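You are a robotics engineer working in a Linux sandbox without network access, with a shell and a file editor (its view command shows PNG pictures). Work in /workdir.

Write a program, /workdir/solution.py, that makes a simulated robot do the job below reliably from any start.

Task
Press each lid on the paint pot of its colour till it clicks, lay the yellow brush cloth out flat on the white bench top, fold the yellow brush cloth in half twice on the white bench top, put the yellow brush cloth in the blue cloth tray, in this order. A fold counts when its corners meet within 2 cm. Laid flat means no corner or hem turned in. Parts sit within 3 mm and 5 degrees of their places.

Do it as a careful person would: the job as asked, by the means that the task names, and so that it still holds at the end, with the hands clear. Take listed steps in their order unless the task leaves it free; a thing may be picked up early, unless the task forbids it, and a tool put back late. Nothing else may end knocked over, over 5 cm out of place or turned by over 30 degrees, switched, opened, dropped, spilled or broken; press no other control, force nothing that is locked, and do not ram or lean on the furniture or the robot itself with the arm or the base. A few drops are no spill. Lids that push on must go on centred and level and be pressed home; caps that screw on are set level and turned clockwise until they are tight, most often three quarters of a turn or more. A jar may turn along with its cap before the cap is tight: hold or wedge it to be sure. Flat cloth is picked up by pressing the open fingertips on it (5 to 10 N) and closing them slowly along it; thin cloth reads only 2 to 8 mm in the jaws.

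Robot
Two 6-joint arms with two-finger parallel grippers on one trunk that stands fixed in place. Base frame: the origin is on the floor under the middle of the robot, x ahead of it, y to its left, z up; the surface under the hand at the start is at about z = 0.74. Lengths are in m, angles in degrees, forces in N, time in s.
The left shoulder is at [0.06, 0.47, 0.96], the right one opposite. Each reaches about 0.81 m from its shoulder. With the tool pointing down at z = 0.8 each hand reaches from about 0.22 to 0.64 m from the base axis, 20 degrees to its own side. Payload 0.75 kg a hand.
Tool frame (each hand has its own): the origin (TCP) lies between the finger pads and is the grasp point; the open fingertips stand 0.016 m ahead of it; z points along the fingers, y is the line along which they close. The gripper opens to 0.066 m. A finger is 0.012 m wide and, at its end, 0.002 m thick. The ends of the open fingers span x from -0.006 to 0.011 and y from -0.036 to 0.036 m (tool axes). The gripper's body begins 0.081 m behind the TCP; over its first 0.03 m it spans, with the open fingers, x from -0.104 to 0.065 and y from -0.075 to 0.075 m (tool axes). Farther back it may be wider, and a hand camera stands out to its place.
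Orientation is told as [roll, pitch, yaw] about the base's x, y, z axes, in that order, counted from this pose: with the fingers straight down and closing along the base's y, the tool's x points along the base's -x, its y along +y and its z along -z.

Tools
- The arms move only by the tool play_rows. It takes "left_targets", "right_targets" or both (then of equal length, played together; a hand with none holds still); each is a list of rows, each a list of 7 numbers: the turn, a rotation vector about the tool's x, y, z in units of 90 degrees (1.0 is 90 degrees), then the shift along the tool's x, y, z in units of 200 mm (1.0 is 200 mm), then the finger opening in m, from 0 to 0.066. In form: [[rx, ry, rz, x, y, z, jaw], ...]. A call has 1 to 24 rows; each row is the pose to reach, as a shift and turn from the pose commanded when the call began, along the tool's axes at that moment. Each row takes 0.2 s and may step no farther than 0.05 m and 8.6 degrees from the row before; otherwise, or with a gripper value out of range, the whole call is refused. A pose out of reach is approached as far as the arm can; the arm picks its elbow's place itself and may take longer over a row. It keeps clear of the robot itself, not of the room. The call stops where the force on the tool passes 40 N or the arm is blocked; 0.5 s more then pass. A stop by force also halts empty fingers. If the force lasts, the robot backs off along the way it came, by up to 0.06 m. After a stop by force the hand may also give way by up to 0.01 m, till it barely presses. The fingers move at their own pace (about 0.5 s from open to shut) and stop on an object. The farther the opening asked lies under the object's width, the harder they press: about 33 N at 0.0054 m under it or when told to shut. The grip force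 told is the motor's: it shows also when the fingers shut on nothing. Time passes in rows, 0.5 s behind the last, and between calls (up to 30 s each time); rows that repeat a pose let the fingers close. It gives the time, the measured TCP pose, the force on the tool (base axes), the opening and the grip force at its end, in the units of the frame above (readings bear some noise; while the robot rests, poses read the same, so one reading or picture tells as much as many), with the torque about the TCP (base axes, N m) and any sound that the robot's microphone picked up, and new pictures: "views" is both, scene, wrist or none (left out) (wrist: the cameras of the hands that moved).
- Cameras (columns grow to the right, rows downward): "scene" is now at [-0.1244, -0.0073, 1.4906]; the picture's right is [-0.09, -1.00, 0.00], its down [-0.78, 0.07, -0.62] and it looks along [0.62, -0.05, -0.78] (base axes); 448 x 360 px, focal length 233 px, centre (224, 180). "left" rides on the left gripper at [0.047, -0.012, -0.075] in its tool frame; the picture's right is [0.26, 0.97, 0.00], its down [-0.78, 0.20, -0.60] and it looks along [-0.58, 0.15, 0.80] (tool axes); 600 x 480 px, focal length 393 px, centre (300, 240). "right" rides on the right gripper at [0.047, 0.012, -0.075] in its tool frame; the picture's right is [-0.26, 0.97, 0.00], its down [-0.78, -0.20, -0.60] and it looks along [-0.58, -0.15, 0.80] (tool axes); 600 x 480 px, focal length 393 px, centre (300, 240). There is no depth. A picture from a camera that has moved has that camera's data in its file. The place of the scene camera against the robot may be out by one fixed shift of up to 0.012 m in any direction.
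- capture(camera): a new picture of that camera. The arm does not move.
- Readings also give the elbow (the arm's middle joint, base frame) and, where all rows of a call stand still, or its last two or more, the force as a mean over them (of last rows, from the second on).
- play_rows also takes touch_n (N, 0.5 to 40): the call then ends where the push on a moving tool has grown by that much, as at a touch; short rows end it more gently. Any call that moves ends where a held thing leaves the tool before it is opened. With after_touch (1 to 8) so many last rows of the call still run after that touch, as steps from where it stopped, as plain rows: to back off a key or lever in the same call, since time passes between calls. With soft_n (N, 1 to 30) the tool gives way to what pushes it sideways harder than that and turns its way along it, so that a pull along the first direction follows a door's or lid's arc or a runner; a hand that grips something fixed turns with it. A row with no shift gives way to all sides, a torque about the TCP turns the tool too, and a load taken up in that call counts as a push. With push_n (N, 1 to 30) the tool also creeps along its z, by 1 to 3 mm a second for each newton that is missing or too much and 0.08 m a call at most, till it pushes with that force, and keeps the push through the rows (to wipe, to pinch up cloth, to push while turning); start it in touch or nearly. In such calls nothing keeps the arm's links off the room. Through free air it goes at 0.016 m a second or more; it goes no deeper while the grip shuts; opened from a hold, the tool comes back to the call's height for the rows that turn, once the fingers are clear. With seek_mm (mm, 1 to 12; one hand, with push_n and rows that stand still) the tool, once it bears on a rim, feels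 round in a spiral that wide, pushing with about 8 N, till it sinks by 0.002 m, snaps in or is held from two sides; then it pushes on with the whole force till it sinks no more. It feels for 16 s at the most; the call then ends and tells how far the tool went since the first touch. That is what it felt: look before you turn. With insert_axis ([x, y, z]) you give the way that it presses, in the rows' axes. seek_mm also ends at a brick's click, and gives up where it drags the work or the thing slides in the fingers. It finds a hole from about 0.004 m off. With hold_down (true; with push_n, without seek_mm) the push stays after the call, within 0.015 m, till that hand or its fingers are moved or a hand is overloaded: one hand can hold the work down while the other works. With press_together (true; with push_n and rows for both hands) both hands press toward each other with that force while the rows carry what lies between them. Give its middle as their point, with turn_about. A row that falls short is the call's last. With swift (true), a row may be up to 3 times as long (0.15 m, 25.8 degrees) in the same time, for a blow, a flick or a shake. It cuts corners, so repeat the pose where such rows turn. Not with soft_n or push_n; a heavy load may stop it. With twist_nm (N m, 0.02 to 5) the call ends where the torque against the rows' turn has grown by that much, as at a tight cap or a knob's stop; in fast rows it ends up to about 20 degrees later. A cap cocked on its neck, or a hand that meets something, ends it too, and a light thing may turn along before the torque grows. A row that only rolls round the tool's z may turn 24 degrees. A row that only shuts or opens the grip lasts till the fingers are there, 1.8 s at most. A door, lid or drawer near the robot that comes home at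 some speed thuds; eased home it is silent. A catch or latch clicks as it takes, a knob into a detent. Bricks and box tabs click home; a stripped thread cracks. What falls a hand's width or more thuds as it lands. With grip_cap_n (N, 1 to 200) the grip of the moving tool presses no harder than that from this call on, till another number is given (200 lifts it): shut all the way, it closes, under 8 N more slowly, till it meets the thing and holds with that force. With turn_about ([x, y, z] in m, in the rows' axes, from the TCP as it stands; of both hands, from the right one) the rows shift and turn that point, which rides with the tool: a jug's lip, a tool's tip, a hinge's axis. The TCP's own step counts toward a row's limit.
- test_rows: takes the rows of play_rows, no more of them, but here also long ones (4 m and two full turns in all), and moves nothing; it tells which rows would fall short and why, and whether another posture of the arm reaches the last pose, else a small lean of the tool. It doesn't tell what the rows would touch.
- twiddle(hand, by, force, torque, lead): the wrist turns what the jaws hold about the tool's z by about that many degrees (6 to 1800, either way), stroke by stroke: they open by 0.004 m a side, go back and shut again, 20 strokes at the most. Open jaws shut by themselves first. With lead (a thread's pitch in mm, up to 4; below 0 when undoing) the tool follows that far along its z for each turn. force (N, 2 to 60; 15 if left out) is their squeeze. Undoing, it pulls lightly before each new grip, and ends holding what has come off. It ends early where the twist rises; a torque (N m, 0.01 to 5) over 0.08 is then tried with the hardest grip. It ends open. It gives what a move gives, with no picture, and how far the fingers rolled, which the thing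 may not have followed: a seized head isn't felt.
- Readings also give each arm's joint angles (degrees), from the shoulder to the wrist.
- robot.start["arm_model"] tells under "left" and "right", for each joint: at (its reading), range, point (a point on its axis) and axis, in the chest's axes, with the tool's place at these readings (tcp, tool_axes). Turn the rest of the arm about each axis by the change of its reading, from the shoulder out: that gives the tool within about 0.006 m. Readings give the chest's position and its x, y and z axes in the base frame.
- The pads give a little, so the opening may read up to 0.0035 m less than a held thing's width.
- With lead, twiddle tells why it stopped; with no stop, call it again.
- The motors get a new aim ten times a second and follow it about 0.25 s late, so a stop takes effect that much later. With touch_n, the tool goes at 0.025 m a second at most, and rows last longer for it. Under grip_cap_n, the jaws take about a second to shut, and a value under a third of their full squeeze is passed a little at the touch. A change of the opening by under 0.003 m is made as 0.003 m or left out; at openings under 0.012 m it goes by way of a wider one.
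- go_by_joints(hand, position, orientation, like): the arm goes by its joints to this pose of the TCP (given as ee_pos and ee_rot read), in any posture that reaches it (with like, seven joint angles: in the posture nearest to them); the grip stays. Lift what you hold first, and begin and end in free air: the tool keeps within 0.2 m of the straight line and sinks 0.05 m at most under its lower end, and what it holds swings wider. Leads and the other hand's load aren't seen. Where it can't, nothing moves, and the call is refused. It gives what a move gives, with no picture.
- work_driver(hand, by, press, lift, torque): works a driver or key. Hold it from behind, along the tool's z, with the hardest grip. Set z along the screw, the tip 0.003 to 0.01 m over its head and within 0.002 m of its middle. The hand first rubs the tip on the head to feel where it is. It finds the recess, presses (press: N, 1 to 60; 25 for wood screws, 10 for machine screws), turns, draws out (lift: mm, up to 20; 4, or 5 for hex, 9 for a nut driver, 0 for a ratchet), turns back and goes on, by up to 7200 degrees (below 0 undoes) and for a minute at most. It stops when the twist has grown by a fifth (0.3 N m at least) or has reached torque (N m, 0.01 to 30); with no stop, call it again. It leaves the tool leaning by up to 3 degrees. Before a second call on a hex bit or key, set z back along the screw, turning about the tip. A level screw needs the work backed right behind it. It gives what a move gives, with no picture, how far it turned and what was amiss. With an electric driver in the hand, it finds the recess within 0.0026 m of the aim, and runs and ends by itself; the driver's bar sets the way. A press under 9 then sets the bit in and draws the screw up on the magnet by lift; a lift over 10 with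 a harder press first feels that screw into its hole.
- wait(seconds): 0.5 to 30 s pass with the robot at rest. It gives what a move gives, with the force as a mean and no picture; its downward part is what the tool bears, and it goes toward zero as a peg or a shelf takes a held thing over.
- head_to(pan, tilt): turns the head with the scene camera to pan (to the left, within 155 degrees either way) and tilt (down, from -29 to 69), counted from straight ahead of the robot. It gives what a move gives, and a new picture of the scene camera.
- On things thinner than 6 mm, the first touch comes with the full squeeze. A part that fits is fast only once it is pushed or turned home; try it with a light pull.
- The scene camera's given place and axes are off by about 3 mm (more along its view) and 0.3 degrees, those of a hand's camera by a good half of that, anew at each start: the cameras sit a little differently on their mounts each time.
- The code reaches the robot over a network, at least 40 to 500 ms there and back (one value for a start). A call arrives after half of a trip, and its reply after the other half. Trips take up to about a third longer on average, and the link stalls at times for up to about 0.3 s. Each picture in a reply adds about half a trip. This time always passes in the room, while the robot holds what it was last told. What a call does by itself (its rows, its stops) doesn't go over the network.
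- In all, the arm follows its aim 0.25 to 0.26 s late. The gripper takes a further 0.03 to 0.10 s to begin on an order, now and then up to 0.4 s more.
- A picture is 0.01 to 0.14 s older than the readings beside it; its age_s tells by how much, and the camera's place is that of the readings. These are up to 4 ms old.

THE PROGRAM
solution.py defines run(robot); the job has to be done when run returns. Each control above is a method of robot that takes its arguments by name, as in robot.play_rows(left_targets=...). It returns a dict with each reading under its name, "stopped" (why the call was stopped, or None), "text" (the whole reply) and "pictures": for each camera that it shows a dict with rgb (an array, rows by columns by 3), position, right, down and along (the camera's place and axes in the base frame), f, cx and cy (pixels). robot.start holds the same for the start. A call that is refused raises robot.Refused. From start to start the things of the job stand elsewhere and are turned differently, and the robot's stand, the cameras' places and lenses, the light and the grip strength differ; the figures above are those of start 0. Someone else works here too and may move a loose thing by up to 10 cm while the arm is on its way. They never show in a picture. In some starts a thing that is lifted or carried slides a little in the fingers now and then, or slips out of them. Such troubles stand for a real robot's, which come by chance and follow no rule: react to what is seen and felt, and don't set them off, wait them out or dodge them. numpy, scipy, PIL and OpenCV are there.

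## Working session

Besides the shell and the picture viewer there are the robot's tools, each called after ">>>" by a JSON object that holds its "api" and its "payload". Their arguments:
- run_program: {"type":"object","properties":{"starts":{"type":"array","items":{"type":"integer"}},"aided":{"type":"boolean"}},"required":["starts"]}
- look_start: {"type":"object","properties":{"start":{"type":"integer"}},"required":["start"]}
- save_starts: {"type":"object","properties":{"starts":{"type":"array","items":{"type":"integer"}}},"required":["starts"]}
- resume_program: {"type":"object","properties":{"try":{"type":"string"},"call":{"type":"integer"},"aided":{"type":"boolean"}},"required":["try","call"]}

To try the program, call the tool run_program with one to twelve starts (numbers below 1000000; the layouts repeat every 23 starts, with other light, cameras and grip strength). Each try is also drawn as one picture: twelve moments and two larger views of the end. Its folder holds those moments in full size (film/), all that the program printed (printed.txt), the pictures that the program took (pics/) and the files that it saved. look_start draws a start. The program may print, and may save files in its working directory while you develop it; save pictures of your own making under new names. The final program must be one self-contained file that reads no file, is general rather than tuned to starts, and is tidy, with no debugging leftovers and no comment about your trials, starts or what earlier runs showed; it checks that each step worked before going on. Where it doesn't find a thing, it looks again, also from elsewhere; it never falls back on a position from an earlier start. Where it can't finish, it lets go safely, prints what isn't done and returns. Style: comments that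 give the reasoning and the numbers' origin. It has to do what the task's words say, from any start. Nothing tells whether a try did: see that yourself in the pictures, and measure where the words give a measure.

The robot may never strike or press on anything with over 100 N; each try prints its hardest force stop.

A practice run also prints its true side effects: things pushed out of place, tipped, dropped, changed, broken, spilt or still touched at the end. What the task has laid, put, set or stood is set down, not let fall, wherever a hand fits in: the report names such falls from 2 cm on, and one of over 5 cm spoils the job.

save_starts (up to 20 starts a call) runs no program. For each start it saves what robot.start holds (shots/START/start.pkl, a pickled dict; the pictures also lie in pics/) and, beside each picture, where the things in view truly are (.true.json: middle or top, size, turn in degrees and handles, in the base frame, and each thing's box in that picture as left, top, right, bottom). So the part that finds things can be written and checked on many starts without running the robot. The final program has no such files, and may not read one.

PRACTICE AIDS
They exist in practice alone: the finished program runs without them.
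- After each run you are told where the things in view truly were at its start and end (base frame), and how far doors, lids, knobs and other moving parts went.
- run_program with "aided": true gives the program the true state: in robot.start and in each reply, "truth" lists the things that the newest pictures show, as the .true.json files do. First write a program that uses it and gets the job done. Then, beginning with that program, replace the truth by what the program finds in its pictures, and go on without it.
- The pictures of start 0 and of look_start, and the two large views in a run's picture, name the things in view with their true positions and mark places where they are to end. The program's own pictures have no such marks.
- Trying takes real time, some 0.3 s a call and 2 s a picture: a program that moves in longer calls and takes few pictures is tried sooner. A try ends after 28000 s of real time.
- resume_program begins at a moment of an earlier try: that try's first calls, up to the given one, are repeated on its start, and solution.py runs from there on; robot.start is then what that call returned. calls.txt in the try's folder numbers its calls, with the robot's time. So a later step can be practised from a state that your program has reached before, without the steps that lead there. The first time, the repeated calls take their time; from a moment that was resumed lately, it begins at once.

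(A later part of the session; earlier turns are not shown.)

View /workdir/dev/a.png

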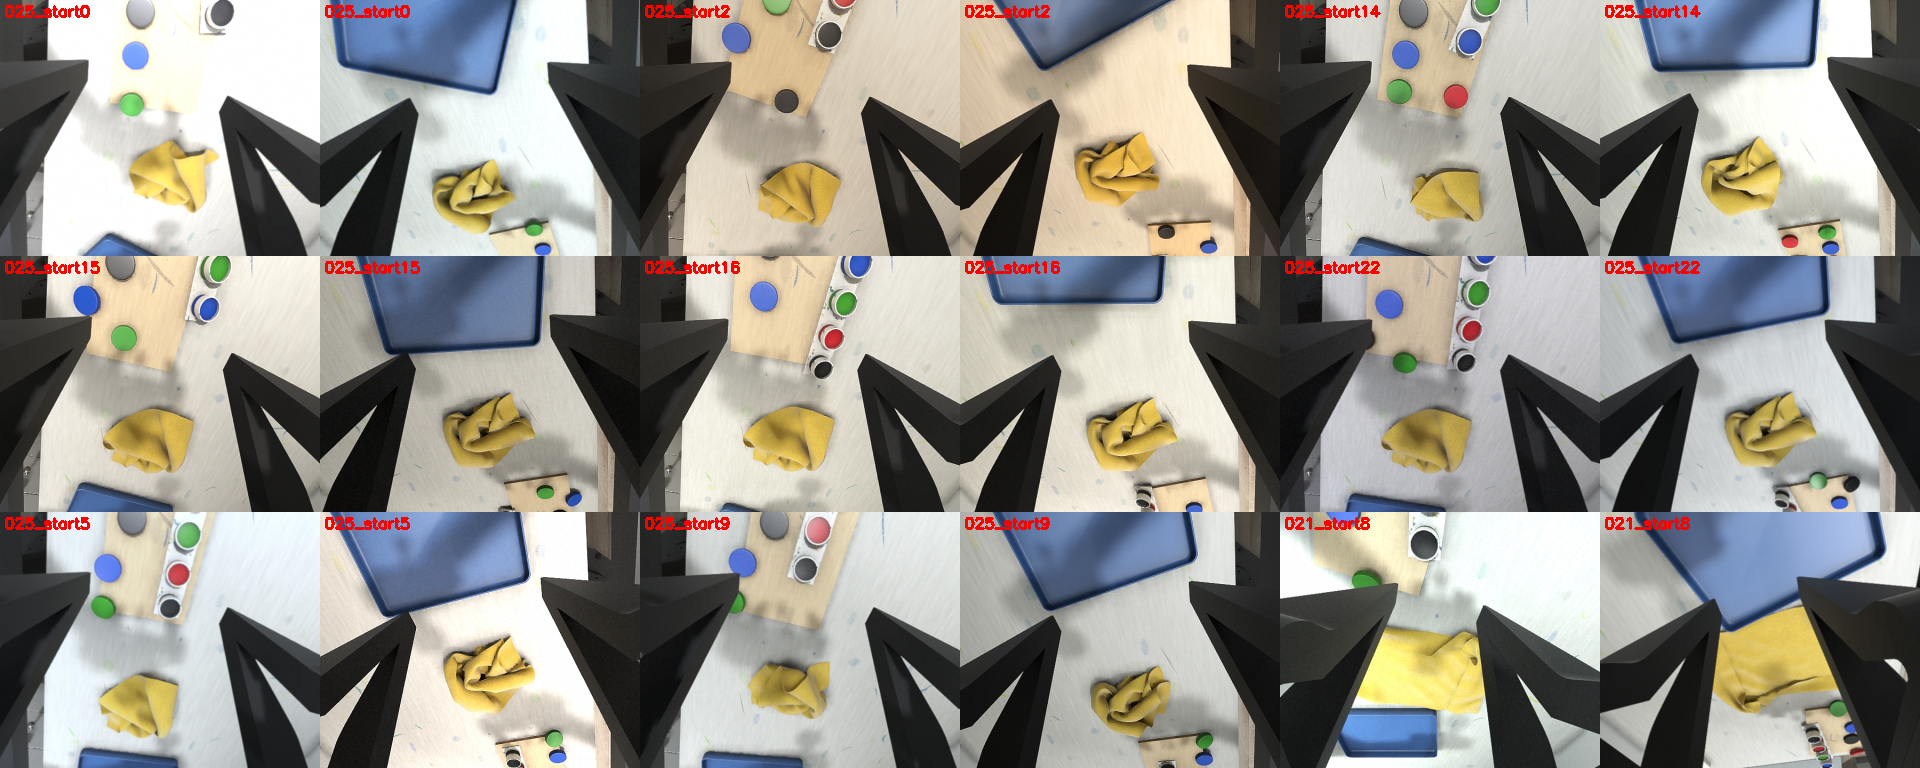

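```bash
cd /workdir; wc -l src/*.py; cat build.sh; cat src/00_head.py src/10_arm.py
```

```text
  198 src/00_head.py
  355 src/10_arm.py
  131 src/20_calib.py
  193 src/30_round.py
  201 src/40_lids.py
   80 src/50_see.py
  133 src/55_hold.py
  158 src/60_unfold.py
  132 src/70_flat.py
   64 src/80_fold.py
 1645 total
#!/bin/bash
# build.sh final | build.sh dev/xN.py [more files]
cd /workdir
if [ "$1" = final ]; then cat src/*.py > solution.py; else cat src/*.py dev/proxy.py dev/state.py "$@" > solution.py; fi
cat src/*.py > dev/sol.py; python3 -m py_compile solution.py; date
"""Lids on the paint pots; brush cloth spread, folded twice and put in its tray."""
import itertools
import re

import cv2
import numpy as np
from scipy import ndimage
from scipy.optimize import least_squares, linear_sum_assignment

BENCH_Z = 0.74    # height of the bench top, from the robot's description
TIP = 0.016       # the fingertips stand this far ahead of the TCP
OPEN = 0.066      # widest opening of the jaws
UP = np.array([0.0, 0.0, 1.0])
FINGERS_DOWN = np.diag([-1.0, 1.0, -1.0])   # tool axes at roll = pitch = yaw = 0


class Setback(Exception):
    """An attempt at a step has failed; the message says why."""


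# ---------------------------------------------------------------- geometry

def norm(v):
    return np.linalg.norm(v, axis=-1)


def unit(v):
    v = np.asarray(v, float)
    return v / np.maximum(norm(v), 1e-12)[..., None]


def turn(vector):
    """Rotation matrix of a rotation vector (radians)."""
    return cv2.Rodrigues(np.asarray(vector, float))[0]


def turn_vector(matrix):
    """Rotation vector of a matrix; unlike OpenCV's it is exact for tiny angles too."""
    skew = (matrix - matrix.T)[[2, 0, 1], [1, 2, 0]] / 2
    sine, cosine = norm(skew), (np.trace(matrix) - 1) / 2
    if cosine < -0.99:
        return cv2.Rodrigues(matrix)[0].ravel()
    return skew if sine < 1e-9 else skew * np.arctan2(sine, cosine) / sine


def heading(degrees):
    """Level unit vector at this angle from the base's x."""
    return np.array([np.cos(np.radians(degrees)), np.sin(np.radians(degrees)), 0.0])


def bearing(v):
    return float(np.degrees(np.arctan2(v[1], v[0])))


def wrap(degrees, period=360):
    return (degrees + period / 2) % period - period / 2


def at_height(point, z):
    return np.array([point[0], point[1], z])


def tool_axes(yaw=0.0, tilt=0.0, toward=0.0):
    """Fingers down, closing across the bearing `yaw` (the way the hand's camera
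    looks), then leaned by `tilt` so that they point out to the bearing `toward`."""
    return turn(np.radians(tilt) * heading(toward - 90)) @ turn(np.radians(yaw) * UP) @ FINGERS_DOWN


def lean_and_yaw(axes):
    """Split tool axes into the level rotation vector that leans the fingers, and the yaw."""
    across = np.cross(-UP, axes[:, 2])
    lean = unit(across) * np.arctan2(norm(across), -axes[2, 2])
    return lean, bearing(-(turn(-lean) @ axes)[:, 0])


def axes_from_reading(angles):
    roll, pitch, yaw = np.radians(angles)
    return turn([0, 0, yaw]) @ turn([0, pitch, 0]) @ turn([roll, 0, 0]) @ FINGERS_DOWN


def reading_from_axes(axes):
    m = axes @ FINGERS_DOWN
    return np.degrees([np.arctan2(m[2, 1], m[2, 2]), -np.arcsin(m[2, 0]), np.arctan2(m[1, 0], m[0, 0])])


def blur(image, sigma):
    return cv2.GaussianBlur(image, (0, 0), sigma)


def disc(radius):
    size = 2 * int(round(radius)) + 1
    return cv2.getStructuringElement(cv2.MORPH_ELLIPSE, (size, size))


def grow(mask, radius):
    return cv2.dilate(mask.astype(np.uint8), disc(radius)) > 0


def shrink(mask, radius):
    return cv2.erode(mask.astype(np.uint8), disc(radius)) > 0


class Grid:
    """A plan of the bench: rows run along x, columns along y, `step` metres apart."""

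    def __init__(self, x0, x1, y0, y1, step):
        self.origin, self.step = np.array([x0, y0]), step
        self.shape = (int((x1 - x0) / step), int((y1 - y0) / step))

    def cells(self, points):
        """(column, row) of points."""
        return ((np.asarray(points)[..., :2] - self.origin) / self.step)[..., ::-1]

    def points(self, cells, z=BENCH_Z):
        xy = np.asarray(cells, float)[..., ::-1] * self.step + self.origin
        return np.concatenate([xy, np.full(xy.shape[:-1] + (1,), z)], -1)

    def everywhere(self, z=BENCH_Z):
        return self.points(np.indices(self.shape)[::-1].transpose(1, 2, 0), z)

    def read(self, image, points, outside=0.0):
        cells = self.cells(points)
        return ndimage.map_coordinates(np.asarray(image, np.float32), [cells[..., 1], cells[..., 0]],
                                       order=1, cval=outside)


def once(method):
    """Keep what a method without arguments returns."""
    def kept(self):
        known = self.__dict__.setdefault("known", {})
        if method not in known:
            known[method] = method(self)
        return known[method]
    return kept


class Picture:
    """A picture with its camera's place and axes (right, down, along) in the base frame."""

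    def __init__(self, data, arm=None):
        self.rgb = np.asarray(data["rgb"])
        self.focal = data["f"]
        self.centre = np.array([data["cx"], data["cy"]]) - 0.5
        self.told = (np.array(data["position"], float), np.array([data["right"], data["down"], data["along"]]).T)
        self.position, self.axes = self.told
        self.arm = arm
        if arm is not None:
            self.joints, self.width = arm.q.copy(), arm.width
            self.correct(arm.error)

    def correct(self, error):
        """Move a hand camera from where it was read to where it is, given the arm's errors."""
        read_tcp, read_axes = self.arm.forward(self.joints)
        self.tip, self.tool = self.arm.true_pose(self.joints, error)
        self.position = self.tip + self.tool @ (read_axes.T @ (self.told[0] - read_tcp) + error[11:14] - TIP * UP)
        self.axes = self.tool @ turn(error[14:17]) @ read_axes.T @ self.told[1]

    def pixels(self, points):
        local = (points - self.position) @ self.axes
        return local[..., :2] / np.maximum(local[..., 2:], 1e-3) * self.focal + self.centre

    def rays(self, pixels):
        flat = (np.asarray(pixels, float) - self.centre) / self.focal
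        return np.concatenate([flat, np.ones(flat.shape[:-1] + (1,))], -1) @ self.axes.T

    def on_level(self, pixels, z=BENCH_Z):
        """Where the rays through these pixels meet the height z."""
        rays = self.rays(pixels)
        return self.position + rays * (z - self.position[2]) / np.minimum(rays[..., 2:], -1e-3)

    def from_above(self, image, grid, z=BENCH_Z):
        """`image` (of this picture's size) as a plan of the level z; 0 where it shows nothing."""
        pixels = self.pixels(grid.everywhere(z)).astype(np.float32)
        return cv2.remap(np.asarray(image, np.float32), pixels.clip(-9, 9999), None, cv2.INTER_LINEAR)

    @once
    def smooth(self):
        return blur(self.rgb.astype(np.float32), 0.7)

    @once
    def hidden(self):
        """1 where the hand's own fingers are in the way."""
        return np.zeros(self.rgb.shape[:2], np.float32) if self.arm is None else self.arm.fingers.astype(np.float32)

    @once
    def balanced(self):
        """Colours as shares of the bench's white, which takes out exposure and colour cast.
        The bench fills the brightest part of every picture that is used."""
        image = self.rgb.astype(np.float32)
        least = blur(image, 1.5).min(2)
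        low, high = np.percentile(least, [80, 97])
        return image / image[(least >= low) & (least <= high)].mean(0).clip(1)

    def tinted(self):
        """Colours freed of the camera's cast alone; this also serves where no bench is in view."""
        if self.arm is None:
            return self.balanced()
        return self.rgb.astype(np.float32) / self.arm.white


# ---------------------------------------------------------------- the arms

JOINTS = [0, 1, 3, 4, 5, 6]   # of the seven that are listed, the third doesn't move
UPPER_ARM, FOREARM, HAND = 0.306, 0.3, 0.2   # lengths from arm_model; the hand's is wrist to TCP
# Corners of the gripper's body from the fingertips, in tool axes, as described.
BODY = np.array([[x, y, -0.081 - TIP] for x in (-0.104, 0.065) for y in (-0.075, 0.075)])
# The hand as balls (x, y, z from the fingertips in tool axes, radius), taken from pictures of it:
# fingers, their rail, the camera, the box opposite, and the wrist.
BALLS = np.array([[0, 0, -0.035, 0.028], [0.003, 0, -0.07, 0.04], [0, -0.055, -0.105, 0.028], [0, 0.055, -0.105, 0.028],
                  [0.052, 0, -0.1, 0.018], [-0.085, 0, -0.135, 0.033], [-0.01, 0, -0.13, 0.04], [0, 0, -0.18, 0.035],
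                  [0, 0, -0.225, 0.04]])
ROBOT_FRONT, ROBOT_FRONT_TOP = 0.185, 0.94   # test_rows keeps those corners ahead of this x, up to this z
# How the soft joints answer, measured as command minus reading on the resting arm:
STIFFNESS = np.array([43.0, 265.0, 227.0, 10.0, 37.0, 10.4])   # N m per radian
FRICTION = np.radians([0.24, 0.65, 0.44, 0.0, 0.08, 0.3])      # lag behind the last movement
SAG = np.radians([0.0, 2.36, 1.7, 0.0, 6.0, 0.0])              # per metre of the hand's lever
# Spread of the errors in the readings: six joint zeros, shift (3) and lean (2) of the
# arm's foot, shift (3) and turn (3) of the camera on its mount. They follow the
# description: tool 2 to 6 degrees and some mm off, cameras about 2 mm and 0.2 degrees.
ERROR_SPREAD = np.r_[np.radians([1.5, 0.7, 0.9, 4, 3, 4]), 0.005, 0.005, 0.003, np.radians([0.3, 0.3]),
                     [0.0015] * 3, np.radians([0.2] * 3)]


def balls(position, axes):
    return position + BALLS[:, :3] @ axes.T


def gap(first, second):
    """The room between two hands at these poses."""
    return (norm(balls(*first)[:, None] - balls(*second)) - BALLS[:, 3] - BALLS[:, 3:]).min()


class Arm:
    """One arm's kinematics and state. Joint vectors are motor readings in radians;
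    poses are true ones, of the point between the fingertips, unless they come from forward()."""

    def __init__(self, side, start):
        model, chest = start["arm_model"][side], np.array(start["chest position"])
        self.side = side
        self.sign = 1 if side == "left" else -1
        self.at = np.radians(model["at"])[JOINTS]
        self.limits = np.radians(model["range"])[JOINTS]
        self.joint_axes = unit(np.array(model["axis"])[JOINTS])
        self.joint_points = np.array(model["point"])[JOINTS] + chest
        self.tcp = np.array(model["tcp"]) + chest
        self.tool = turn(turn_vector(np.array(model["tool_axes"]).T @ FINGERS_DOWN)) @ FINGERS_DOWN
        self.shoulder = self.joint_points[1]
        self.error = np.zeros(len(ERROR_SPREAD))
        self.read(start)
        self.aim = self.q.copy()             # joints that the arm is meant to stand at
        self.command = self.forward(self.q)  # the pose that the next rows count from
        self.jaw = OPEN                      # opening asked for
        self.push = np.zeros(3)              # force that the tool is meant to press with
        self.white = self.fingers = None     # its camera's white, and the pixels of the open fingers

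    def chain(self, q):
        """Each joint's axis and point, and the tool's pose, at joint angles q."""
        rotation, shift, axes, points = np.eye(3), np.zeros(3), [], []
        for axis, point, angle in zip(self.joint_axes, self.joint_points, q - self.at):
            axes.append(rotation @ axis)
            points.append(rotation @ point + shift)
            step = turn(axes[-1] * angle)
            rotation, shift = step @ rotation, step @ (shift - points[-1]) + points[-1]
        return np.array(axes), np.array(points), rotation @ self.tcp + shift, rotation @ self.tool

    def forward(self, q):
        return self.chain(q)[2:]

    def inverse(self, position, axes, q):
        """Joints near q that give this pose (Newton's method), or None."""
        for _ in range(25):
            joint_axes, points, tcp, tool = self.chain(q)
            miss = np.r_[position - tcp, turn_vector(axes @ tool.T)]
            if norm(miss) < 1e-5:
                return q
            jacobian = np.hstack([np.cross(joint_axes, tcp - points), joint_axes]).T
            step = np.linalg.solve(jacobian.T @ jacobian + 1e-7 * np.eye(6), jacobian.T @ miss)
            q = q + step * min(1.0, 0.6 / max(abs(step)))
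        return None

    def true_pose(self, q, error=None):
        error = self.error if error is None else error
        position, axes = self.forward(q + error[:6])
        lean = turn([error[9], error[10], 0])
        return self.shoulder + error[6:9] + lean @ (position + TIP * axes[:, 2] - self.shoulder), lean @ axes

    def joints_for(self, position, axes, near=None):
        """Readings at which the tool truly has this pose, or None if it is out of reach."""
        lean = turn([self.error[9], self.error[10], 0])
        position = self.shoulder + lean.T @ (position - self.shoulder - self.error[6:9])
        axes = lean.T @ axes
        position = position - TIP * axes[:, 2]
        wrist = position - HAND * axes[:, 2] - self.shoulder
        if norm(wrist) > UPPER_ARM + FOREARM - 0.004:
            return None
        if near is None:
            way = self.sign * bearing(wrist)
            near = np.radians([-way, 20, 80, 0, 70, wrap(self.sign * bearing(axes[:, 1]) - self.sign * 90 - way)])
        q = self.inverse(position, axes, near + self.error[:6])
        if q is None:
            return None
        q = q - self.error[:6]
        room = np.radians(2)   # left for the sag and friction allowances
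        return q if np.all((q > self.limits[:, 0] + room) & (q < self.limits[:, 1] - room)) else None

    def reaches(self, position, fingers):
        """Whether the tips can be at `position` with the fingers along these directions, short of a
        straight elbow, with the upper arm within 77 degrees of upright (its stop is at 81) and the
        wrist bent by less than 115 (its stop is at 126)."""
        wrist = position - (HAND + TIP) * fingers - self.shoulder - self.error[6:9]
        span = norm(wrist)
        bend = np.arccos(np.clip((UPPER_ARM ** 2 + span ** 2 - FOREARM ** 2) / (2 * UPPER_ARM * span), -1, 1))
        slope = np.arctan2(norm(wrist[..., :2]), wrist[..., 2])
        along = (unit(wrist[..., :2]) * fingers[..., :2]).sum(-1) * np.sin(slope + bend) + fingers[..., 2] * np.cos(slope + bend)
        return (span < 0.595) & (slope - bend < np.radians(77)) & (along > np.cos(np.radians(115)))

    def can(self, position, axes):
        """Whether the hand can take this pose, with its body clear of the robot's own, the wrist's
        roll short of its stops, and the wrist bent: rows can't lead through a straight one."""
        body = position + BODY @ axes.T
        clear = np.all((body[:, 0] > ROBOT_FRONT) | (body[:, 2] > ROBOT_FRONT_TOP))
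        rolled = abs(wrap(lean_and_yaw(axes)[1] - self.outward(position)))
        if not (clear and rolled < 150 and self.reaches(position, axes[:, 2])):
            return False
        q = self.joints_for(position, axes)
        return q is not None and q[4] > np.radians(14)

    def leaned_to_reach(self, position, axes):
        """`axes` leaned outward by the least that brings `position` within reach, or None."""
        pivot, fingers = heading(self.outward(position) - 90), axes[:, 2]
        angles = np.radians(np.arange(0, 90, 0.5))[:, None]
        leaned = (fingers * np.cos(angles) + np.cross(pivot, fingers) * np.sin(angles)
                  + pivot * (pivot @ fingers) * (1 - np.cos(angles)))
        fine = self.reaches(position, leaned)
        return turn(pivot * angles[fine.argmax()]) @ axes if fine.any() else None

    def command_for(self, q, moving=0.0, push=np.zeros(3)):
        """The pose to ask for so that the soft joints end up at q, pressing with `push`."""
        axes, points, tcp, tool = self.chain(q)
        weight = np.cross(tcp - 0.14 * tool[:, 2] - points, -UP)
        pressing = np.cross(tcp + TIP * tool[:, 2] - points, push)
        return self.forward(q - SAG * (axes * weight).sum(1) + FRICTION * moving
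                            + (axes * pressing).sum(1) / STIFFNESS)

    def as_numbers(self, position, axes, jaw, push, before=None):
        """Position (3), lean (3), yaw, jaw and push (3) in one vector that can be interpolated.
        The yaw is kept within half a turn of the arm's own bearing, as the wrist's roll is."""
        numbers = np.zeros(11) if before is None else before.copy()
        for part, value in ((slice(0, 3), position), (7, jaw), (slice(8, 11), push)):
            if value is not None:
                numbers[part] = value
        if axes is not None:
            numbers[3:6], yaw = lean_and_yaw(axes)
            numbers[6] = np.radians(self.outward(numbers) + wrap(yaw - self.outward(numbers)))
        return numbers

    def read(self, reply):
        key = self.side + "_"
        # The pose is told more finely than the joints are.
        told = np.radians(reply[key + "joint angles"])[JOINTS]
        fine = self.inverse(np.array(reply[key + "ee_pos"]), axes_from_reading(reply[key + "ee_rot"]), told)
        self.q = fine if fine is not None and max(abs(fine - told)) < 0.05 else told
        self.width = reply[key + "width"]
        self.force = np.array(reply.get(key + "mean force", reply[key + "force"]))

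    @property
    def position(self):
        return self.true_pose(self.q)[0]

    @property
    def axes(self):
        return self.true_pose(self.q)[1]

    @property
    def aimed(self):
        return self.true_pose(self.aim)

    def outward(self, point):
        """Bearing of a point as seen from the shoulder."""
        return bearing(np.asarray(point)[:2] - self.shoulder[:2])


class Way:
    """A waypoint; what is left out stays as it was."""

    def __init__(self, position=None, axes=None, jaw=None, push=None):
        self.position, self.axes, self.jaw, self.push = position, axes, jaw, push


class Rig:
    """The robot, moved and read in true base coordinates."""

    def __init__(self, robot):
        self.robot = robot
        self.left, self.right = self.arms = [Arm(side, robot.start) for side in ("left", "right")]
        self.reply = robot.start
        self.heard = ""

    def other(self, arm):
        return self.right if arm is self.left else self.left

    def take(self, reply):
        self.reply = reply
        self.heard += str(reply.get("heard", ""))
        for arm in self.arms:
            arm.read(reply)
        return reply

    def wait(self, seconds=0.5):
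        self.take(self.robot.wait(seconds=seconds))

    def look(self, arm=None):
        """A picture from this arm's camera, or from the scene camera."""
        name = arm.side if arm else "scene"
        return Picture(self.robot.capture(camera=name)["pictures"][name], arm)

    def swing(self, arm, position, axes):
        """Go by the joints, through free air. This also tells exactly what is commanded."""
        position = np.asarray(position, float)
        axes = arm.leaned_to_reach(position, axes)
        q = None if axes is None else arm.joints_for(position, axes)
        if q is None:
            raise Setback("a pose is out of reach")
        self.swing_to(arm, q, 2)

    def keep_apart(self, paths):
        """The robot lets its hands run into each other, so their paths ({arm: joints}) are checked here."""
        steps = max(map(len, paths.values()))
        poses = [[arm.aimed] + [arm.true_pose(q) for q in paths[arm]] if arm in paths else [arm.aimed] * (steps + 1)
                 for arm in self.arms]
        gaps = [gap(*pair) for pair in zip(*poses)]
        if min(gaps) < min(0.004, gaps[0] - 0.002):
            raise Setback("the hands would touch each other")

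    def swing_to(self, arm, q, halvings):
        self.keep_apart({arm: np.linspace(arm.aim, q, 20)})
        command = arm.command_for(q)
        like = np.zeros(7)
        like[JOINTS] = np.degrees(q)
        try:
            self.take(self.robot.go_by_joints(hand=arm.side, position=command[0].tolist(),
                                              orientation=reading_from_axes(command[1]).tolist(), like=like.tolist()))
        except self.robot.Refused as refusal:
            if not halvings:
                raise Setback(str(refusal)) from refusal
            # A wide arc is refused for straying from the straight line; its halves stray less.
            self.swing_to(arm, (arm.aim + q) / 2, halvings - 1)
            self.swing_to(arm, q, halvings - 1)
        arm.aim, arm.command, arm.push = q, command, np.zeros(3)

    def move(self, ways, speed=0.15, **options):
        """Lead one or both arms ({arm: [Way, ...]}) along straight lines, in step with each
        other; a hand leans outward where it must to reach."""
        rows = {arm: [] for arm in ways}
        joints = {arm: arm.aim for arm in ways}
        moving = {arm: np.zeros(6) for arm in ways}
        state = {arm: arm.as_numbers(*arm.aimed, arm.jaw, arm.push) for arm in ways}
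        for leg in zip(*ways.values()):
            goal = {arm: arm.as_numbers(way.position, way.axes, way.jaw, way.push, state[arm])
                    for arm, way in zip(ways, leg)}
            change = np.abs([goal[arm] - state[arm] for arm in ways])
            # A row lasts 0.2 s. It turns by 6 degrees and adds 3 N at most; in slow moves the
            # jaws go 6 mm a row.
            count = int(np.ceil(max(norm(change[:, :3]).max() / (0.2 * speed), norm(change[:, 3:7]).max() / 0.105,
                                    change[:, 7].max() / 0.006 * (speed < 0.1), change[:, 8:].max() / 3, 0.5)))
            for arm in ways:
                for now in np.linspace(state[arm], goal[arm], count + 1)[1:]:
                    axes = arm.leaned_to_reach(now[:3], turn(now[3:6]) @ turn(now[6] * UP) @ FINGERS_DOWN)
                    q = None if axes is None else arm.joints_for(now[:3], axes, joints[arm])
                    if q is None:
                        raise Setback("a pose is out of reach")
                    # Friction turns round within about 0.15 degrees of a joint's movement.
                    moving[arm] = np.clip(moving[arm] + (q - joints[arm]) / np.radians(0.15), -1, 1)
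                    joints[arm] = q
                    rows[arm].append((arm.command_for(q, moving[arm], now[8:]), now[7], q, now[8:]))
            state = goal
        self.keep_apart({arm: [row[2] for row in played] for arm, played in rows.items()})
        # Let the arm catch up, then drop the friction allowance, or it would creep on.
        for arm, played in rows.items():
            _, jaw, q, push = played[-1]
            played += [played[-1], (arm.command_for(q, 0.0, push), jaw, q, push)]
        self.play(rows, **options)

    def play(self, rows, **options):
        """Play rows of (commanded pose, jaw, aimed joints, push), 24 to a call."""
        while any(rows.values()):
            rows = self.within_limits(rows, 3 if options.get("swift") else 1)
            targets = {}
            for arm, played in rows.items():
                origin, frame = arm.command
                targets[arm.side + "_targets"] = [
                    [*(turn_vector(frame.T @ axes) / (np.pi / 2)).tolist(),
                     *(frame.T @ (position - origin) / 0.2).tolist(), float(np.clip(jaw, 0, OPEN))]
                    for (position, axes), jaw, _, _ in played[:24]]
            reply = self.take(self.robot.play_rows(**targets, **options))
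            # A call also ends when the fingers lose touch with something. That is no reason to
            # stay there; what they hold is told by their opening afterwards.
            lost = re.search(r"row (\d+).*left the tool", reply["stopped"] or "")
            done = int(lost[1]) if lost else 24
            for arm, played in rows.items():
                arm.command, arm.jaw, arm.aim, arm.push = played[:done][-1]
                if reply["stopped"]:
                    arm.command = arm.forward(arm.q)
            if not lost and (reply["stopped"] or "out of reach" in reply["text"]):
                for arm in rows:
                    arm.aim, arm.command, arm.push = arm.q.copy(), arm.forward(arm.q), np.zeros(3)
                raise Setback(reply["stopped"] or "an arm couldn't follow its path")
            rows = {arm: played[min(done, len(played) - bool(lost)):] for arm, played in rows.items()}

    @staticmethod
    def within_limits(rows, factor):
        """Split rows that would step farther than the 0.05 m and 8.6 degrees allowed."""
        out = {arm: [] for arm in rows}
        before = {arm: arm.command for arm in rows}
        for step in zip(*rows.values()):
            change = {arm: (row[0][0] - before[arm][0], turn_vector(before[arm][1].T @ row[0][1]))
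                      for arm, row in zip(rows, step)}
            count = int(max(max(norm(shift) / 0.049, np.degrees(norm(twist)) / 8.4)
                            for shift, twist in change.values()) / factor) + 1
            for arm, row in zip(rows, step):
                (position, axes), (shift, twist) = before[arm], change[arm]
                out[arm] += [((position + shift * k / count, axes @ turn(twist * k / count)), *row[1:])
                             for k in range(1, count + 1)]
                before[arm] = row[0]
        return out

    def go(self, arm, position=None, axes=None, jaw=None, push=None, **options):
        self.move({arm: [Way(position, axes, jaw, push)]}, **options)

    def shift(self, arm, vector, **options):
        self.go(arm, arm.aimed[0] + np.asarray(vector), **options)

    def rise(self, arm, height, **options):
        if arm.aimed[0][2] < height - 0.001:
            self.go(arm, at_height(arm.aimed[0], height), **options)

    def travel(self, arm, position, axes, height, jaw=None, speed=0.15):
        """Up to `height` at least, across, and down to `position`."""
        start = arm.aimed[0]
        self.move({arm: [Way(at_height(start, max(height, start[2]))),
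                                Way(at_height(position, max(height, position[2])), axes, jaw), Way(position)]}, speed)

    def settle(self, *arms, within=0.001):
        """Nudge joints that friction has left short of their aim."""
        for _ in range(3):
            if all(norm(arm.position - arm.aimed[0]) < within for arm in arms):
                return
            rows = {}
            for arm in arms:
                moving = np.clip((arm.aim - arm.q) / np.radians(0.12), -1.15, 1.15)
                rows[arm] = [(arm.command_for(arm.aim, share * moving), arm.jaw, arm.aim, np.zeros(3))
                             for share in (1, 1, 1, 0)]
            self.play(rows)
```

```bash
cd /workdir; cat src/20_calib.py src/30_round.py
```

```text
# ---------------------------------------------------------------- self-calibration
# The readings are some degrees off, too much for a lid or a level pinch. But the errors
# are fixed during a start, and the bench's grain and paint marks show well. So each hand
# looks at the bench from several poses, and the errors are those that make all the
# pictures agree on where each patch of it lies.

GRAIN_GRID = Grid(0.25, 0.98, -0.75, 0.6, 0.0015)
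PATCH = 16   # half width of a matched patch, in cells
# For the left hand, mirrored for the right: fingertips, the way the camera looks, outward lean.
# They spread every joint's angle and stay 6 cm above all that lies on the bench.
CALIBRATION_POSES = [((0.38, 0.22, 1.00), -10, 0), ((0.54, 0.34, 0.94), -75, 0), ((0.58, 0.17, 0.96), -125, 25),
                     ((0.50, 0.10, 0.91), -15, 25), ((0.36, 0.06, 1.02), 15, 5), ((0.48, 0.00, 0.95), 60, 20),
                     ((0.56, 0.12, 0.93), 85, 25), ((0.46, 0.16, 0.90), 10, 0)]


def grain(picture):
    """The bench's fine texture seen from above, and where it can be trusted."""
    colours = blur(picture.balanced(), 1.5)
    plain = (colours.min(2) > 0.4) & (colours.min(2) > 0.8 * colours.max(2))
    # Small coloured spots are paint marks and welcome; anything larger stands on the bench.
    plain = ~grow(shrink(~plain, 3), 10)
    seen = picture.from_above(plain, GRAIN_GRID) > 0.99
    height = picture.position[2] - BENCH_Z
    seen &= norm((GRAIN_GRID.everywhere() - picture.position)[..., :2]) < 2.2 * height
    weight = seen.astype(np.float32)
    light = picture.from_above(blur(np.log(picture.rgb.astype(np.float32) + 5).mean(2), 0.7), GRAIN_GRID) * weight
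    fine, coarse = (blur(light, sigma) / blur(weight, sigma).clip(1e-3) for sigma in (0.7, 3))
    return np.tanh((fine - coarse) / 0.02) * weight, shrink(seen, PATCH)


def matching_patches(first, second, reach):
    """Cells of patches in one grain plan and of the same patches in another."""
    (a, a_ok), (b, b_ok) = first, second
    edge = PATCH + reach
    rows, columns = np.nonzero((a_ok & b_ok)[edge:-edge:PATCH, edge:-edge:PATCH])
    found = []
    for v, u in zip(rows * PATCH + edge, columns * PATCH + edge):
        score = cv2.matchTemplate(b[v - edge:v + edge + 1, u - edge:u + edge + 1],
                                  a[v - PATCH:v + PATCH + 1, u - PATCH:u + PATCH + 1], cv2.TM_CCOEFF_NORMED)
        j, i = np.unravel_index(score.argmax(), score.shape)
        if score[j, i] > 0.45 and 0 < i < 2 * reach and 0 < j < 2 * reach:
            du, dv = (0.5 * (s[0] - s[2]) / min(s[0] - 2 * s[1] + s[2], -1e-6)
                      for s in (score[j, i - 1:i + 2], score[j - 1:j + 2, i]))
            found.append((u, v, u + i - reach + du, v + j - reach + dv))
    if len(found) < 8:
        return None
    found = np.array(found)
    # Two views of a plane differ by a homography; what doesn't follow it is a false match.
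    agree = cv2.findHomography(found[:, :2], found[:, 2:], cv2.RANSAC, 1.5)[1]
    if agree is None or agree.sum() < 8:
        return None
    found = found[agree.ravel() > 0]
    return found[::max(1, len(found) // 20)]


def fit_errors(arms, pictures):
    """Set the arms' errors from these pictures. Returns how far (m) the fingertips may
    still be off, judged by the fit's own covariance."""
    count = len(ERROR_SPREAD)

    def apply(scaled):
        for arm, values in zip(arms, scaled.reshape(-1, count)):
            arm.error = values * ERROR_SPREAD
        for picture in pictures:
            picture.correct(picture.arm.error)

    def misses(scaled):
        apply(scaled)
        gaps = [(a.on_level(in_a) - b.on_level(in_b))[:, :2].ravel() for a, b, in_a, in_b in matches]
        return np.concatenate(gaps + [[]]) / 0.001

    scaled = np.concatenate([arm.error / ERROR_SPREAD for arm in arms])
    information = np.eye(len(scaled))
    # Search 45 mm around at first (7 degrees at 0.35 m), less as the errors shrink.
    for reach in (30, 20, 10, 4):
        plans = [grain(picture) for picture in pictures]
        matches = []
        for (a, plan_a), (b, plan_b) in itertools.combinations(zip(pictures, plans), 2):
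            found = matching_patches(plan_a, plan_b, reach)
            if found is not None:
                matches.append((a, b, a.pixels(GRAIN_GRID.points(found[:, :2])),
                                b.pixels(GRAIN_GRID.points(found[:, 2:]))))
        for tolerance in (20, 10, 5, 2, 1, 1) if reach > 10 else (3, 1, 1):
            miss = misses(scaled)
            slopes = np.array([misses(scaled + 1e-3 * step) - miss for step in np.eye(len(scaled))]).T / 1e-3
            weight = 1 / (1 + (miss / tolerance) ** 2)
            information = slopes.T @ (slopes * weight[:, None]) + np.eye(len(scaled))
            scaled = scaled - np.linalg.solve(information, slopes.T @ (weight * miss) + scaled)
        apply(scaled)
    spread = np.sqrt(np.diag(np.linalg.inv(information))).reshape(-1, count) * ERROR_SPREAD
    return 0.2 * spread[:, 3:5].max()   # the wrist's two leaning joints, over the hand's 0.2 m


def learn_camera(arm, pictures):
    """The fingers are what stays dark in all pictures; white is the bench where it isn't burnt out."""
    arm.fingers = grow(np.percentile([picture.balanced().max(2) for picture in pictures], 75, axis=0) < 0.5, 5)
    pixels = np.concatenate([picture.rgb[::4, ::4].reshape(-1, 3) for picture in pictures]).astype(np.float32)
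    pixels = pixels[(pixels.min(1) > 110) & (pixels.max(1) < 250)]
    arm.white = 255 * np.median(pixels / pixels.max(1, keepdims=True), axis=0)


def park(rig, arm):
    """Take an empty hand up and back to its own side, out of the way of the other and of the cameras."""
    rig.rise(arm, 0.9)
    rig.swing(arm, [0.32, 0.42 * arm.sign, 1.02], tool_axes())


def calibrate(rig):
    pictures = []
    for arm in rig.arms:
        rig.swing(arm, [0.32, 0.42 * arm.sign, 1.02], tool_axes())
    # If the bench shows too little (glare), look again from poses a little to the side.
    for aside in (0.0, 0.03, -0.03):
        for arm in rig.arms:
            for (x, y, z), yaw, tilt in CALIBRATION_POSES:
                position = np.array([x - abs(aside), arm.sign * (y + aside), z])
                axes = tool_axes(arm.sign * (yaw + 400 * aside), tilt, arm.outward(position))
                try:
                    rig.swing(arm, position, axes)
                except Setback:
                    continue
                rig.wait()
                pictures.append(rig.look(arm))
            park(rig, arm)
        if fit_errors(rig.arms, pictures) < 0.0015:
            for arm in rig.arms:
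                learn_camera(arm, [picture for picture in pictures if picture.arm is arm])
            return pictures
    raise Setback("the hand cameras don't show enough of the bench to tell where the hands are")


# ---------------------------------------------------------------- seeing lids and pots

COLOURS = ("red", "green", "blue", "black")
LID_HEIGHT = 0.011
LID_SINK = 0.0035   # a lid's top stands this high over the rim once it is home
LID_LEVEL, RIM_LEVEL = 0.758, 0.782   # usual heights of a loose lid's top and of a pot's rim
# What shows of each as edges: radius of the top circle; radius and depth of a second circle,
# and whether that shows on the near side (a lid's foot) or on the far side (the paint).
LID = (0.0229, 0.0229, 0.0102, 1)
POT = (0.0183, 0.0183, 0.0062, -1)
GOOD_FIT = 0.57   # a true lid or pot scores 0.65 to 0.9, anything else 0.5 at most


class Round:
    """A lid or a pot's mouth: the middle of its top, and its upward axis."""

    def __init__(self, shape, top, axis=UP):
        self.shape, self.top, self.axis = shape, np.asarray(top, float), unit(axis)
        self.score = 0.0    # share of its edges that were found in the pictures

    @property
    def tilt(self):
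        return np.degrees(np.arccos(min(self.axis[2], 1.0)))

    def changed(self, change):
        """Shifted by change[:3] and tipped by change[3:] about its middle."""
        half = self.shape[2] / 2
        axis = unit(self.axis + [change[3], change[4], 0])
        return Round(self.shape, self.top + change[:3] + half * (axis - self.axis), axis)

    def spokes(self, count=48):
        first = unit(np.cross([0, 1, 0], self.axis))
        angles = np.linspace(0, 2 * np.pi, count, endpoint=False)[:, None]
        return np.cos(angles) * first + np.sin(angles) * np.cross(self.axis, first)

    def edges(self, wider=0.0):
        top_radius, low_radius, depth, _ = self.shape
        spokes = self.spokes()
        return np.vstack([self.top + (top_radius + wider) * spokes,
                          self.top - depth * self.axis + (low_radius + wider) * spokes])

    def shown(self, picture):
        """Which of the edge points the picture can show."""
        spokes, points = self.spokes(), self.edges()
        facing = (spokes * unit(picture.position - points[len(spokes):])).sum(1) * self.shape[3]
        pixels = picture.pixels(points)
        inside = np.all((pixels > 3) & (pixels < np.array(picture.rgb.shape[1::-1]) - 4), axis=1)
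        return np.r_[np.ones(len(spokes), bool), facing > 0.08] & inside & (sample(picture.hidden(), pixels) < 0.5)

    def may_be(self, colour, pictures):
        """False if its face clearly has another colour; glare may leave it with none."""
        face = self.top - (self.shape is POT) * self.shape[2] * self.axis + 0.011 * self.spokes()
        seen = [sample(picture.balanced(), picture.pixels(face)) for picture in pictures]
        hues = colour_scores(np.array(seen))[..., :3].mean((0, 1))
        return hues.max() < 0.25 or COLOURS[hues.argmax()] == colour


def sample(image, pixels):
    """An image's values between its pixels."""
    flat = np.asarray(pixels, np.float32).reshape(-1, pixels.shape[-2], 2).clip(-9, 9999)
    values = cv2.remap(image, flat, None, cv2.INTER_LINEAR, borderMode=cv2.BORDER_REPLICATE)
    return values.reshape(pixels.shape[:-1] + image.shape[2:])


def colour_scores(colours):
    """For balanced colours, how much they look red, green, blue and black (0 to 1). The lead
    of a channel over the other two is 0.5 or more on paint, and under 0.2 on wood and cloth."""
    most = colours.max(-1, keepdims=True)
    lead = (colours - np.maximum(np.roll(colours, 1, -1), np.roll(colours, 2, -1))) / (most + 0.08)
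    grey = 1 - ((most - colours.min(-1, keepdims=True)) / (most + 0.08) / 0.35).clip(0, 1)
    return np.concatenate([((lead - 0.15) / 0.2).clip(0, 1), ((0.7 - most) / 0.35).clip(0, 1) * grey ** 0.5], -1)


def edge_profiles(thing, picture, reach, bias):
    """Edge strength (0 to 1) along the outward normal of each edge point, `reach` pixels either way."""
    pixels = picture.pixels(thing.edges())
    rings = pixels.reshape(2, -1, 2)
    along = (np.roll(rings, -1, 1) - np.roll(rings, 1, 1)).reshape(-1, 2)
    normals = unit(along[:, ::-1] * [-1, 1])
    offsets = np.arange(-reach, reach + 0.1, 0.5)
    # Averaging along the edge quiets the grain and the lids' ribs.
    values = sum(sample(picture.smooth(), pixels[:, None] + (offsets[:, None] + bias) * normals[:, None]
                        + share * along[:, None]) for share in (-0.15, 0, 0.15)) / 3
    slope = norm(np.gradient(values, 0.5, axis=1)) / (values.mean((1, 2))[:, None] + 25)
    return pixels, normals, offsets, slope / (slope + 0.05)


def fit_round(guess, pictures, spread):
    """Move `guess` onto the edges in the pictures. `spread` is how far its middle (x, y, z)
    and the lean of its axis (x, y) may be off. Blur and overexposure shrink what is dark by up
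    to two pixels, so each picture has such a bias as one more unknown."""
    change = np.zeros(5 + len(pictures))
    prior = np.diag(1 / np.square(list(spread) + [0.4] * len(pictures)))
    for window in (0.003, 0.002, 0.0015, 0.001, 0.0007, 0.0005, 0.0005):
        thing = guess.changed(change)
        moved = [guess.changed(change[:5] + 1e-4 * step).edges() for step in np.eye(5)]
        slopes, misses, scores = [], [], []
        for index, picture in enumerate(pictures):
            shown = thing.shown(picture)
            sigma = max(window * picture.focal / norm(thing.top - picture.position), 1.2)
            pixels, normals, offsets, strength = edge_profiles(thing, picture, np.ceil(2 * sigma), change[5 + index])
            peaks = (strength >= np.roll(strength, 1, 1)) & (strength > np.roll(strength, -1, 1))
            peaks[:, [0, -1]] = False
            worth = (strength * peaks * np.exp(-0.5 * (offsets / sigma) ** 2))[shown]
            slope = np.zeros((len(pixels), len(change)))
            slope[:, :5] = np.array([((picture.pixels(m) - pixels) * normals).sum(1) for m in moved]).T / 1e-4
            slope[:, 5 + index] = 1
            slopes.append(slope[shown])
            misses.append(offsets[worth.argmax(1)])
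            scores.append(worth.max(1))
        if sum(map(len, scores)) < 30:
            return Round(guess.shape, guess.top, guess.axis)
        slopes, misses, scores = map(np.concatenate, (slopes, misses, scores))
        weighted = slopes.T * scores ** 2
        change = change + np.linalg.solve(weighted @ slopes + prior, weighted @ misses - prior @ change)
    thing = guess.changed(change)
    thing.score = scores.mean()
    return thing


def centre_round(guess, pictures, reach, heights=(0,)):
    """Shift `guess` by `reach` at most, and up by one of `heights`, to where it has the most edge under it."""
    steps = np.arange(-reach, reach + 1e-4, 0.001 if reach <= 0.005 else 0.002)
    shifts = np.array(list(itertools.product(steps, steps, heights)))
    total = np.zeros(len(shifts))
    for picture in pictures:
        shown = guess.shown(picture)
        if shown.any():
            inner, outer = (sample(picture.smooth(), picture.pixels(guess.edges(w)[shown] + shifts[:, None]))
                            for w in (-0.0017, 0.001))
            step = norm(np.log((outer + 25) / (inner + 25)))
            total += (step / (step + 0.5)).sum(1)
    return guess.changed([*shifts[total.argmax()], 0, 0])


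def find_round(guess, pictures, reach=0.012, heights=(0,)):
    """The best fit near `guess`, tried also level and leaning 17 degrees each way: a lid or the
    strip may rest on the edge of the board."""
    guess = centre_round(guess, pictures, reach, heights)
    leans = [np.zeros(3)] + [UP + 0.3 * heading(angle) - guess.axis for angle in range(0, 360, 60)]
    fits = [fit_round(centre_round(guess.changed([0, 0, 0, *lean[:2]]), pictures, 0.003), pictures,
                      [0.01, 0.01, 0.004, 0.2, 0.2]) for lean in leans + [UP - guess.axis] * int(guess.tilt > 5)]
    return max(fits, key=lambda fit: fit.score)


LID_GRID = Grid(0.18, 0.72, -0.2, 0.6, 0.002)
# Fingertips (x, y) and the way the camera looks: each place is seen from several sides,
# since glare can turn a lid white from one of them.
SURVEY = [((0.33, 0.54), -90), ((0.47, 0.50), -90), ((0.26, 0.34), 10), ((0.25, 0.14), -10),
          ((0.32, 0.03), 90), ((0.44, 0.07), 90)]


def survey(rig, arm, aside=0.0):
    """Find all lids and open pots: ({colour: lid}, {colour: pot})."""
    pictures = []
    rig.rise(arm, 0.9)
    for (x, y), yaw in SURVEY:
        try:
            rig.swing(arm, [x + abs(aside), y + aside, 0.98], tool_axes(yaw))
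        except Setback:
            continue
        rig.wait()
        pictures.append(rig.look(arm))
    return lids_and_pots(pictures)


def lids_and_pots(pictures):
    level = (LID_LEVEL + RIM_LEVEL - POT[2]) / 2
    rays = [unit(LID_GRID.everywhere(level) - picture.position) for picture in pictures]
    seen = np.array([(picture.from_above(1 - picture.hidden(), LID_GRID, level) > 0.99) & (ray[..., 2] < -0.55)
                     for picture, ray in zip(pictures, rays)])[..., None]
    scores = [colour_scores(picture.from_above(picture.balanced(), LID_GRID, level)) for picture in pictures]
    shares = (scores * seen).sum(0) / (seen.sum(0) + 0.3)
    lids, pots = {}, {}
    for index, colour in enumerate(COLOURS):
        # Spots of that colour about a lid wide; each is then tried as a lid and as a pot.
        # Black comes last, for shadows and glare make false spots of it.
        spots = blur(shares[..., index], 4) - blur(shares[..., index], 16)
        peaks = np.argwhere((spots == ndimage.maximum_filter(spots, 21)) & (spots > 0.09))
        for cell in sorted(peaks, key=lambda cell: -spots[tuple(cell)])[:10]:
            guesses = [Round(shape, LID_GRID.points(cell[::-1], z)) for shape, z in ((LID, LID_LEVEL), (POT, RIM_LEVEL))]
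            views = sorted((picture for picture in pictures if guesses[0].shown(picture).sum() > 40),
                           key=lambda picture: norm(picture.position - guesses[0].top))[:3]
            if not views or (colour in lids and colour in pots):
                continue
            fit = max((find_round(guess, views, 0.02, (-0.008, -0.004, 0, 0.004)) for guess in guesses),
                      key=lambda fit: fit.score)
            known = any(norm((fit.top - other.top)[:2]) < 0.025 for other in [*lids.values(), *pots.values()])
            if fit.score > GOOD_FIT and not known and fit.may_be(colour, views):
                (lids if fit.shape is LID else pots).setdefault(colour, fit)
    return lids, pots
```

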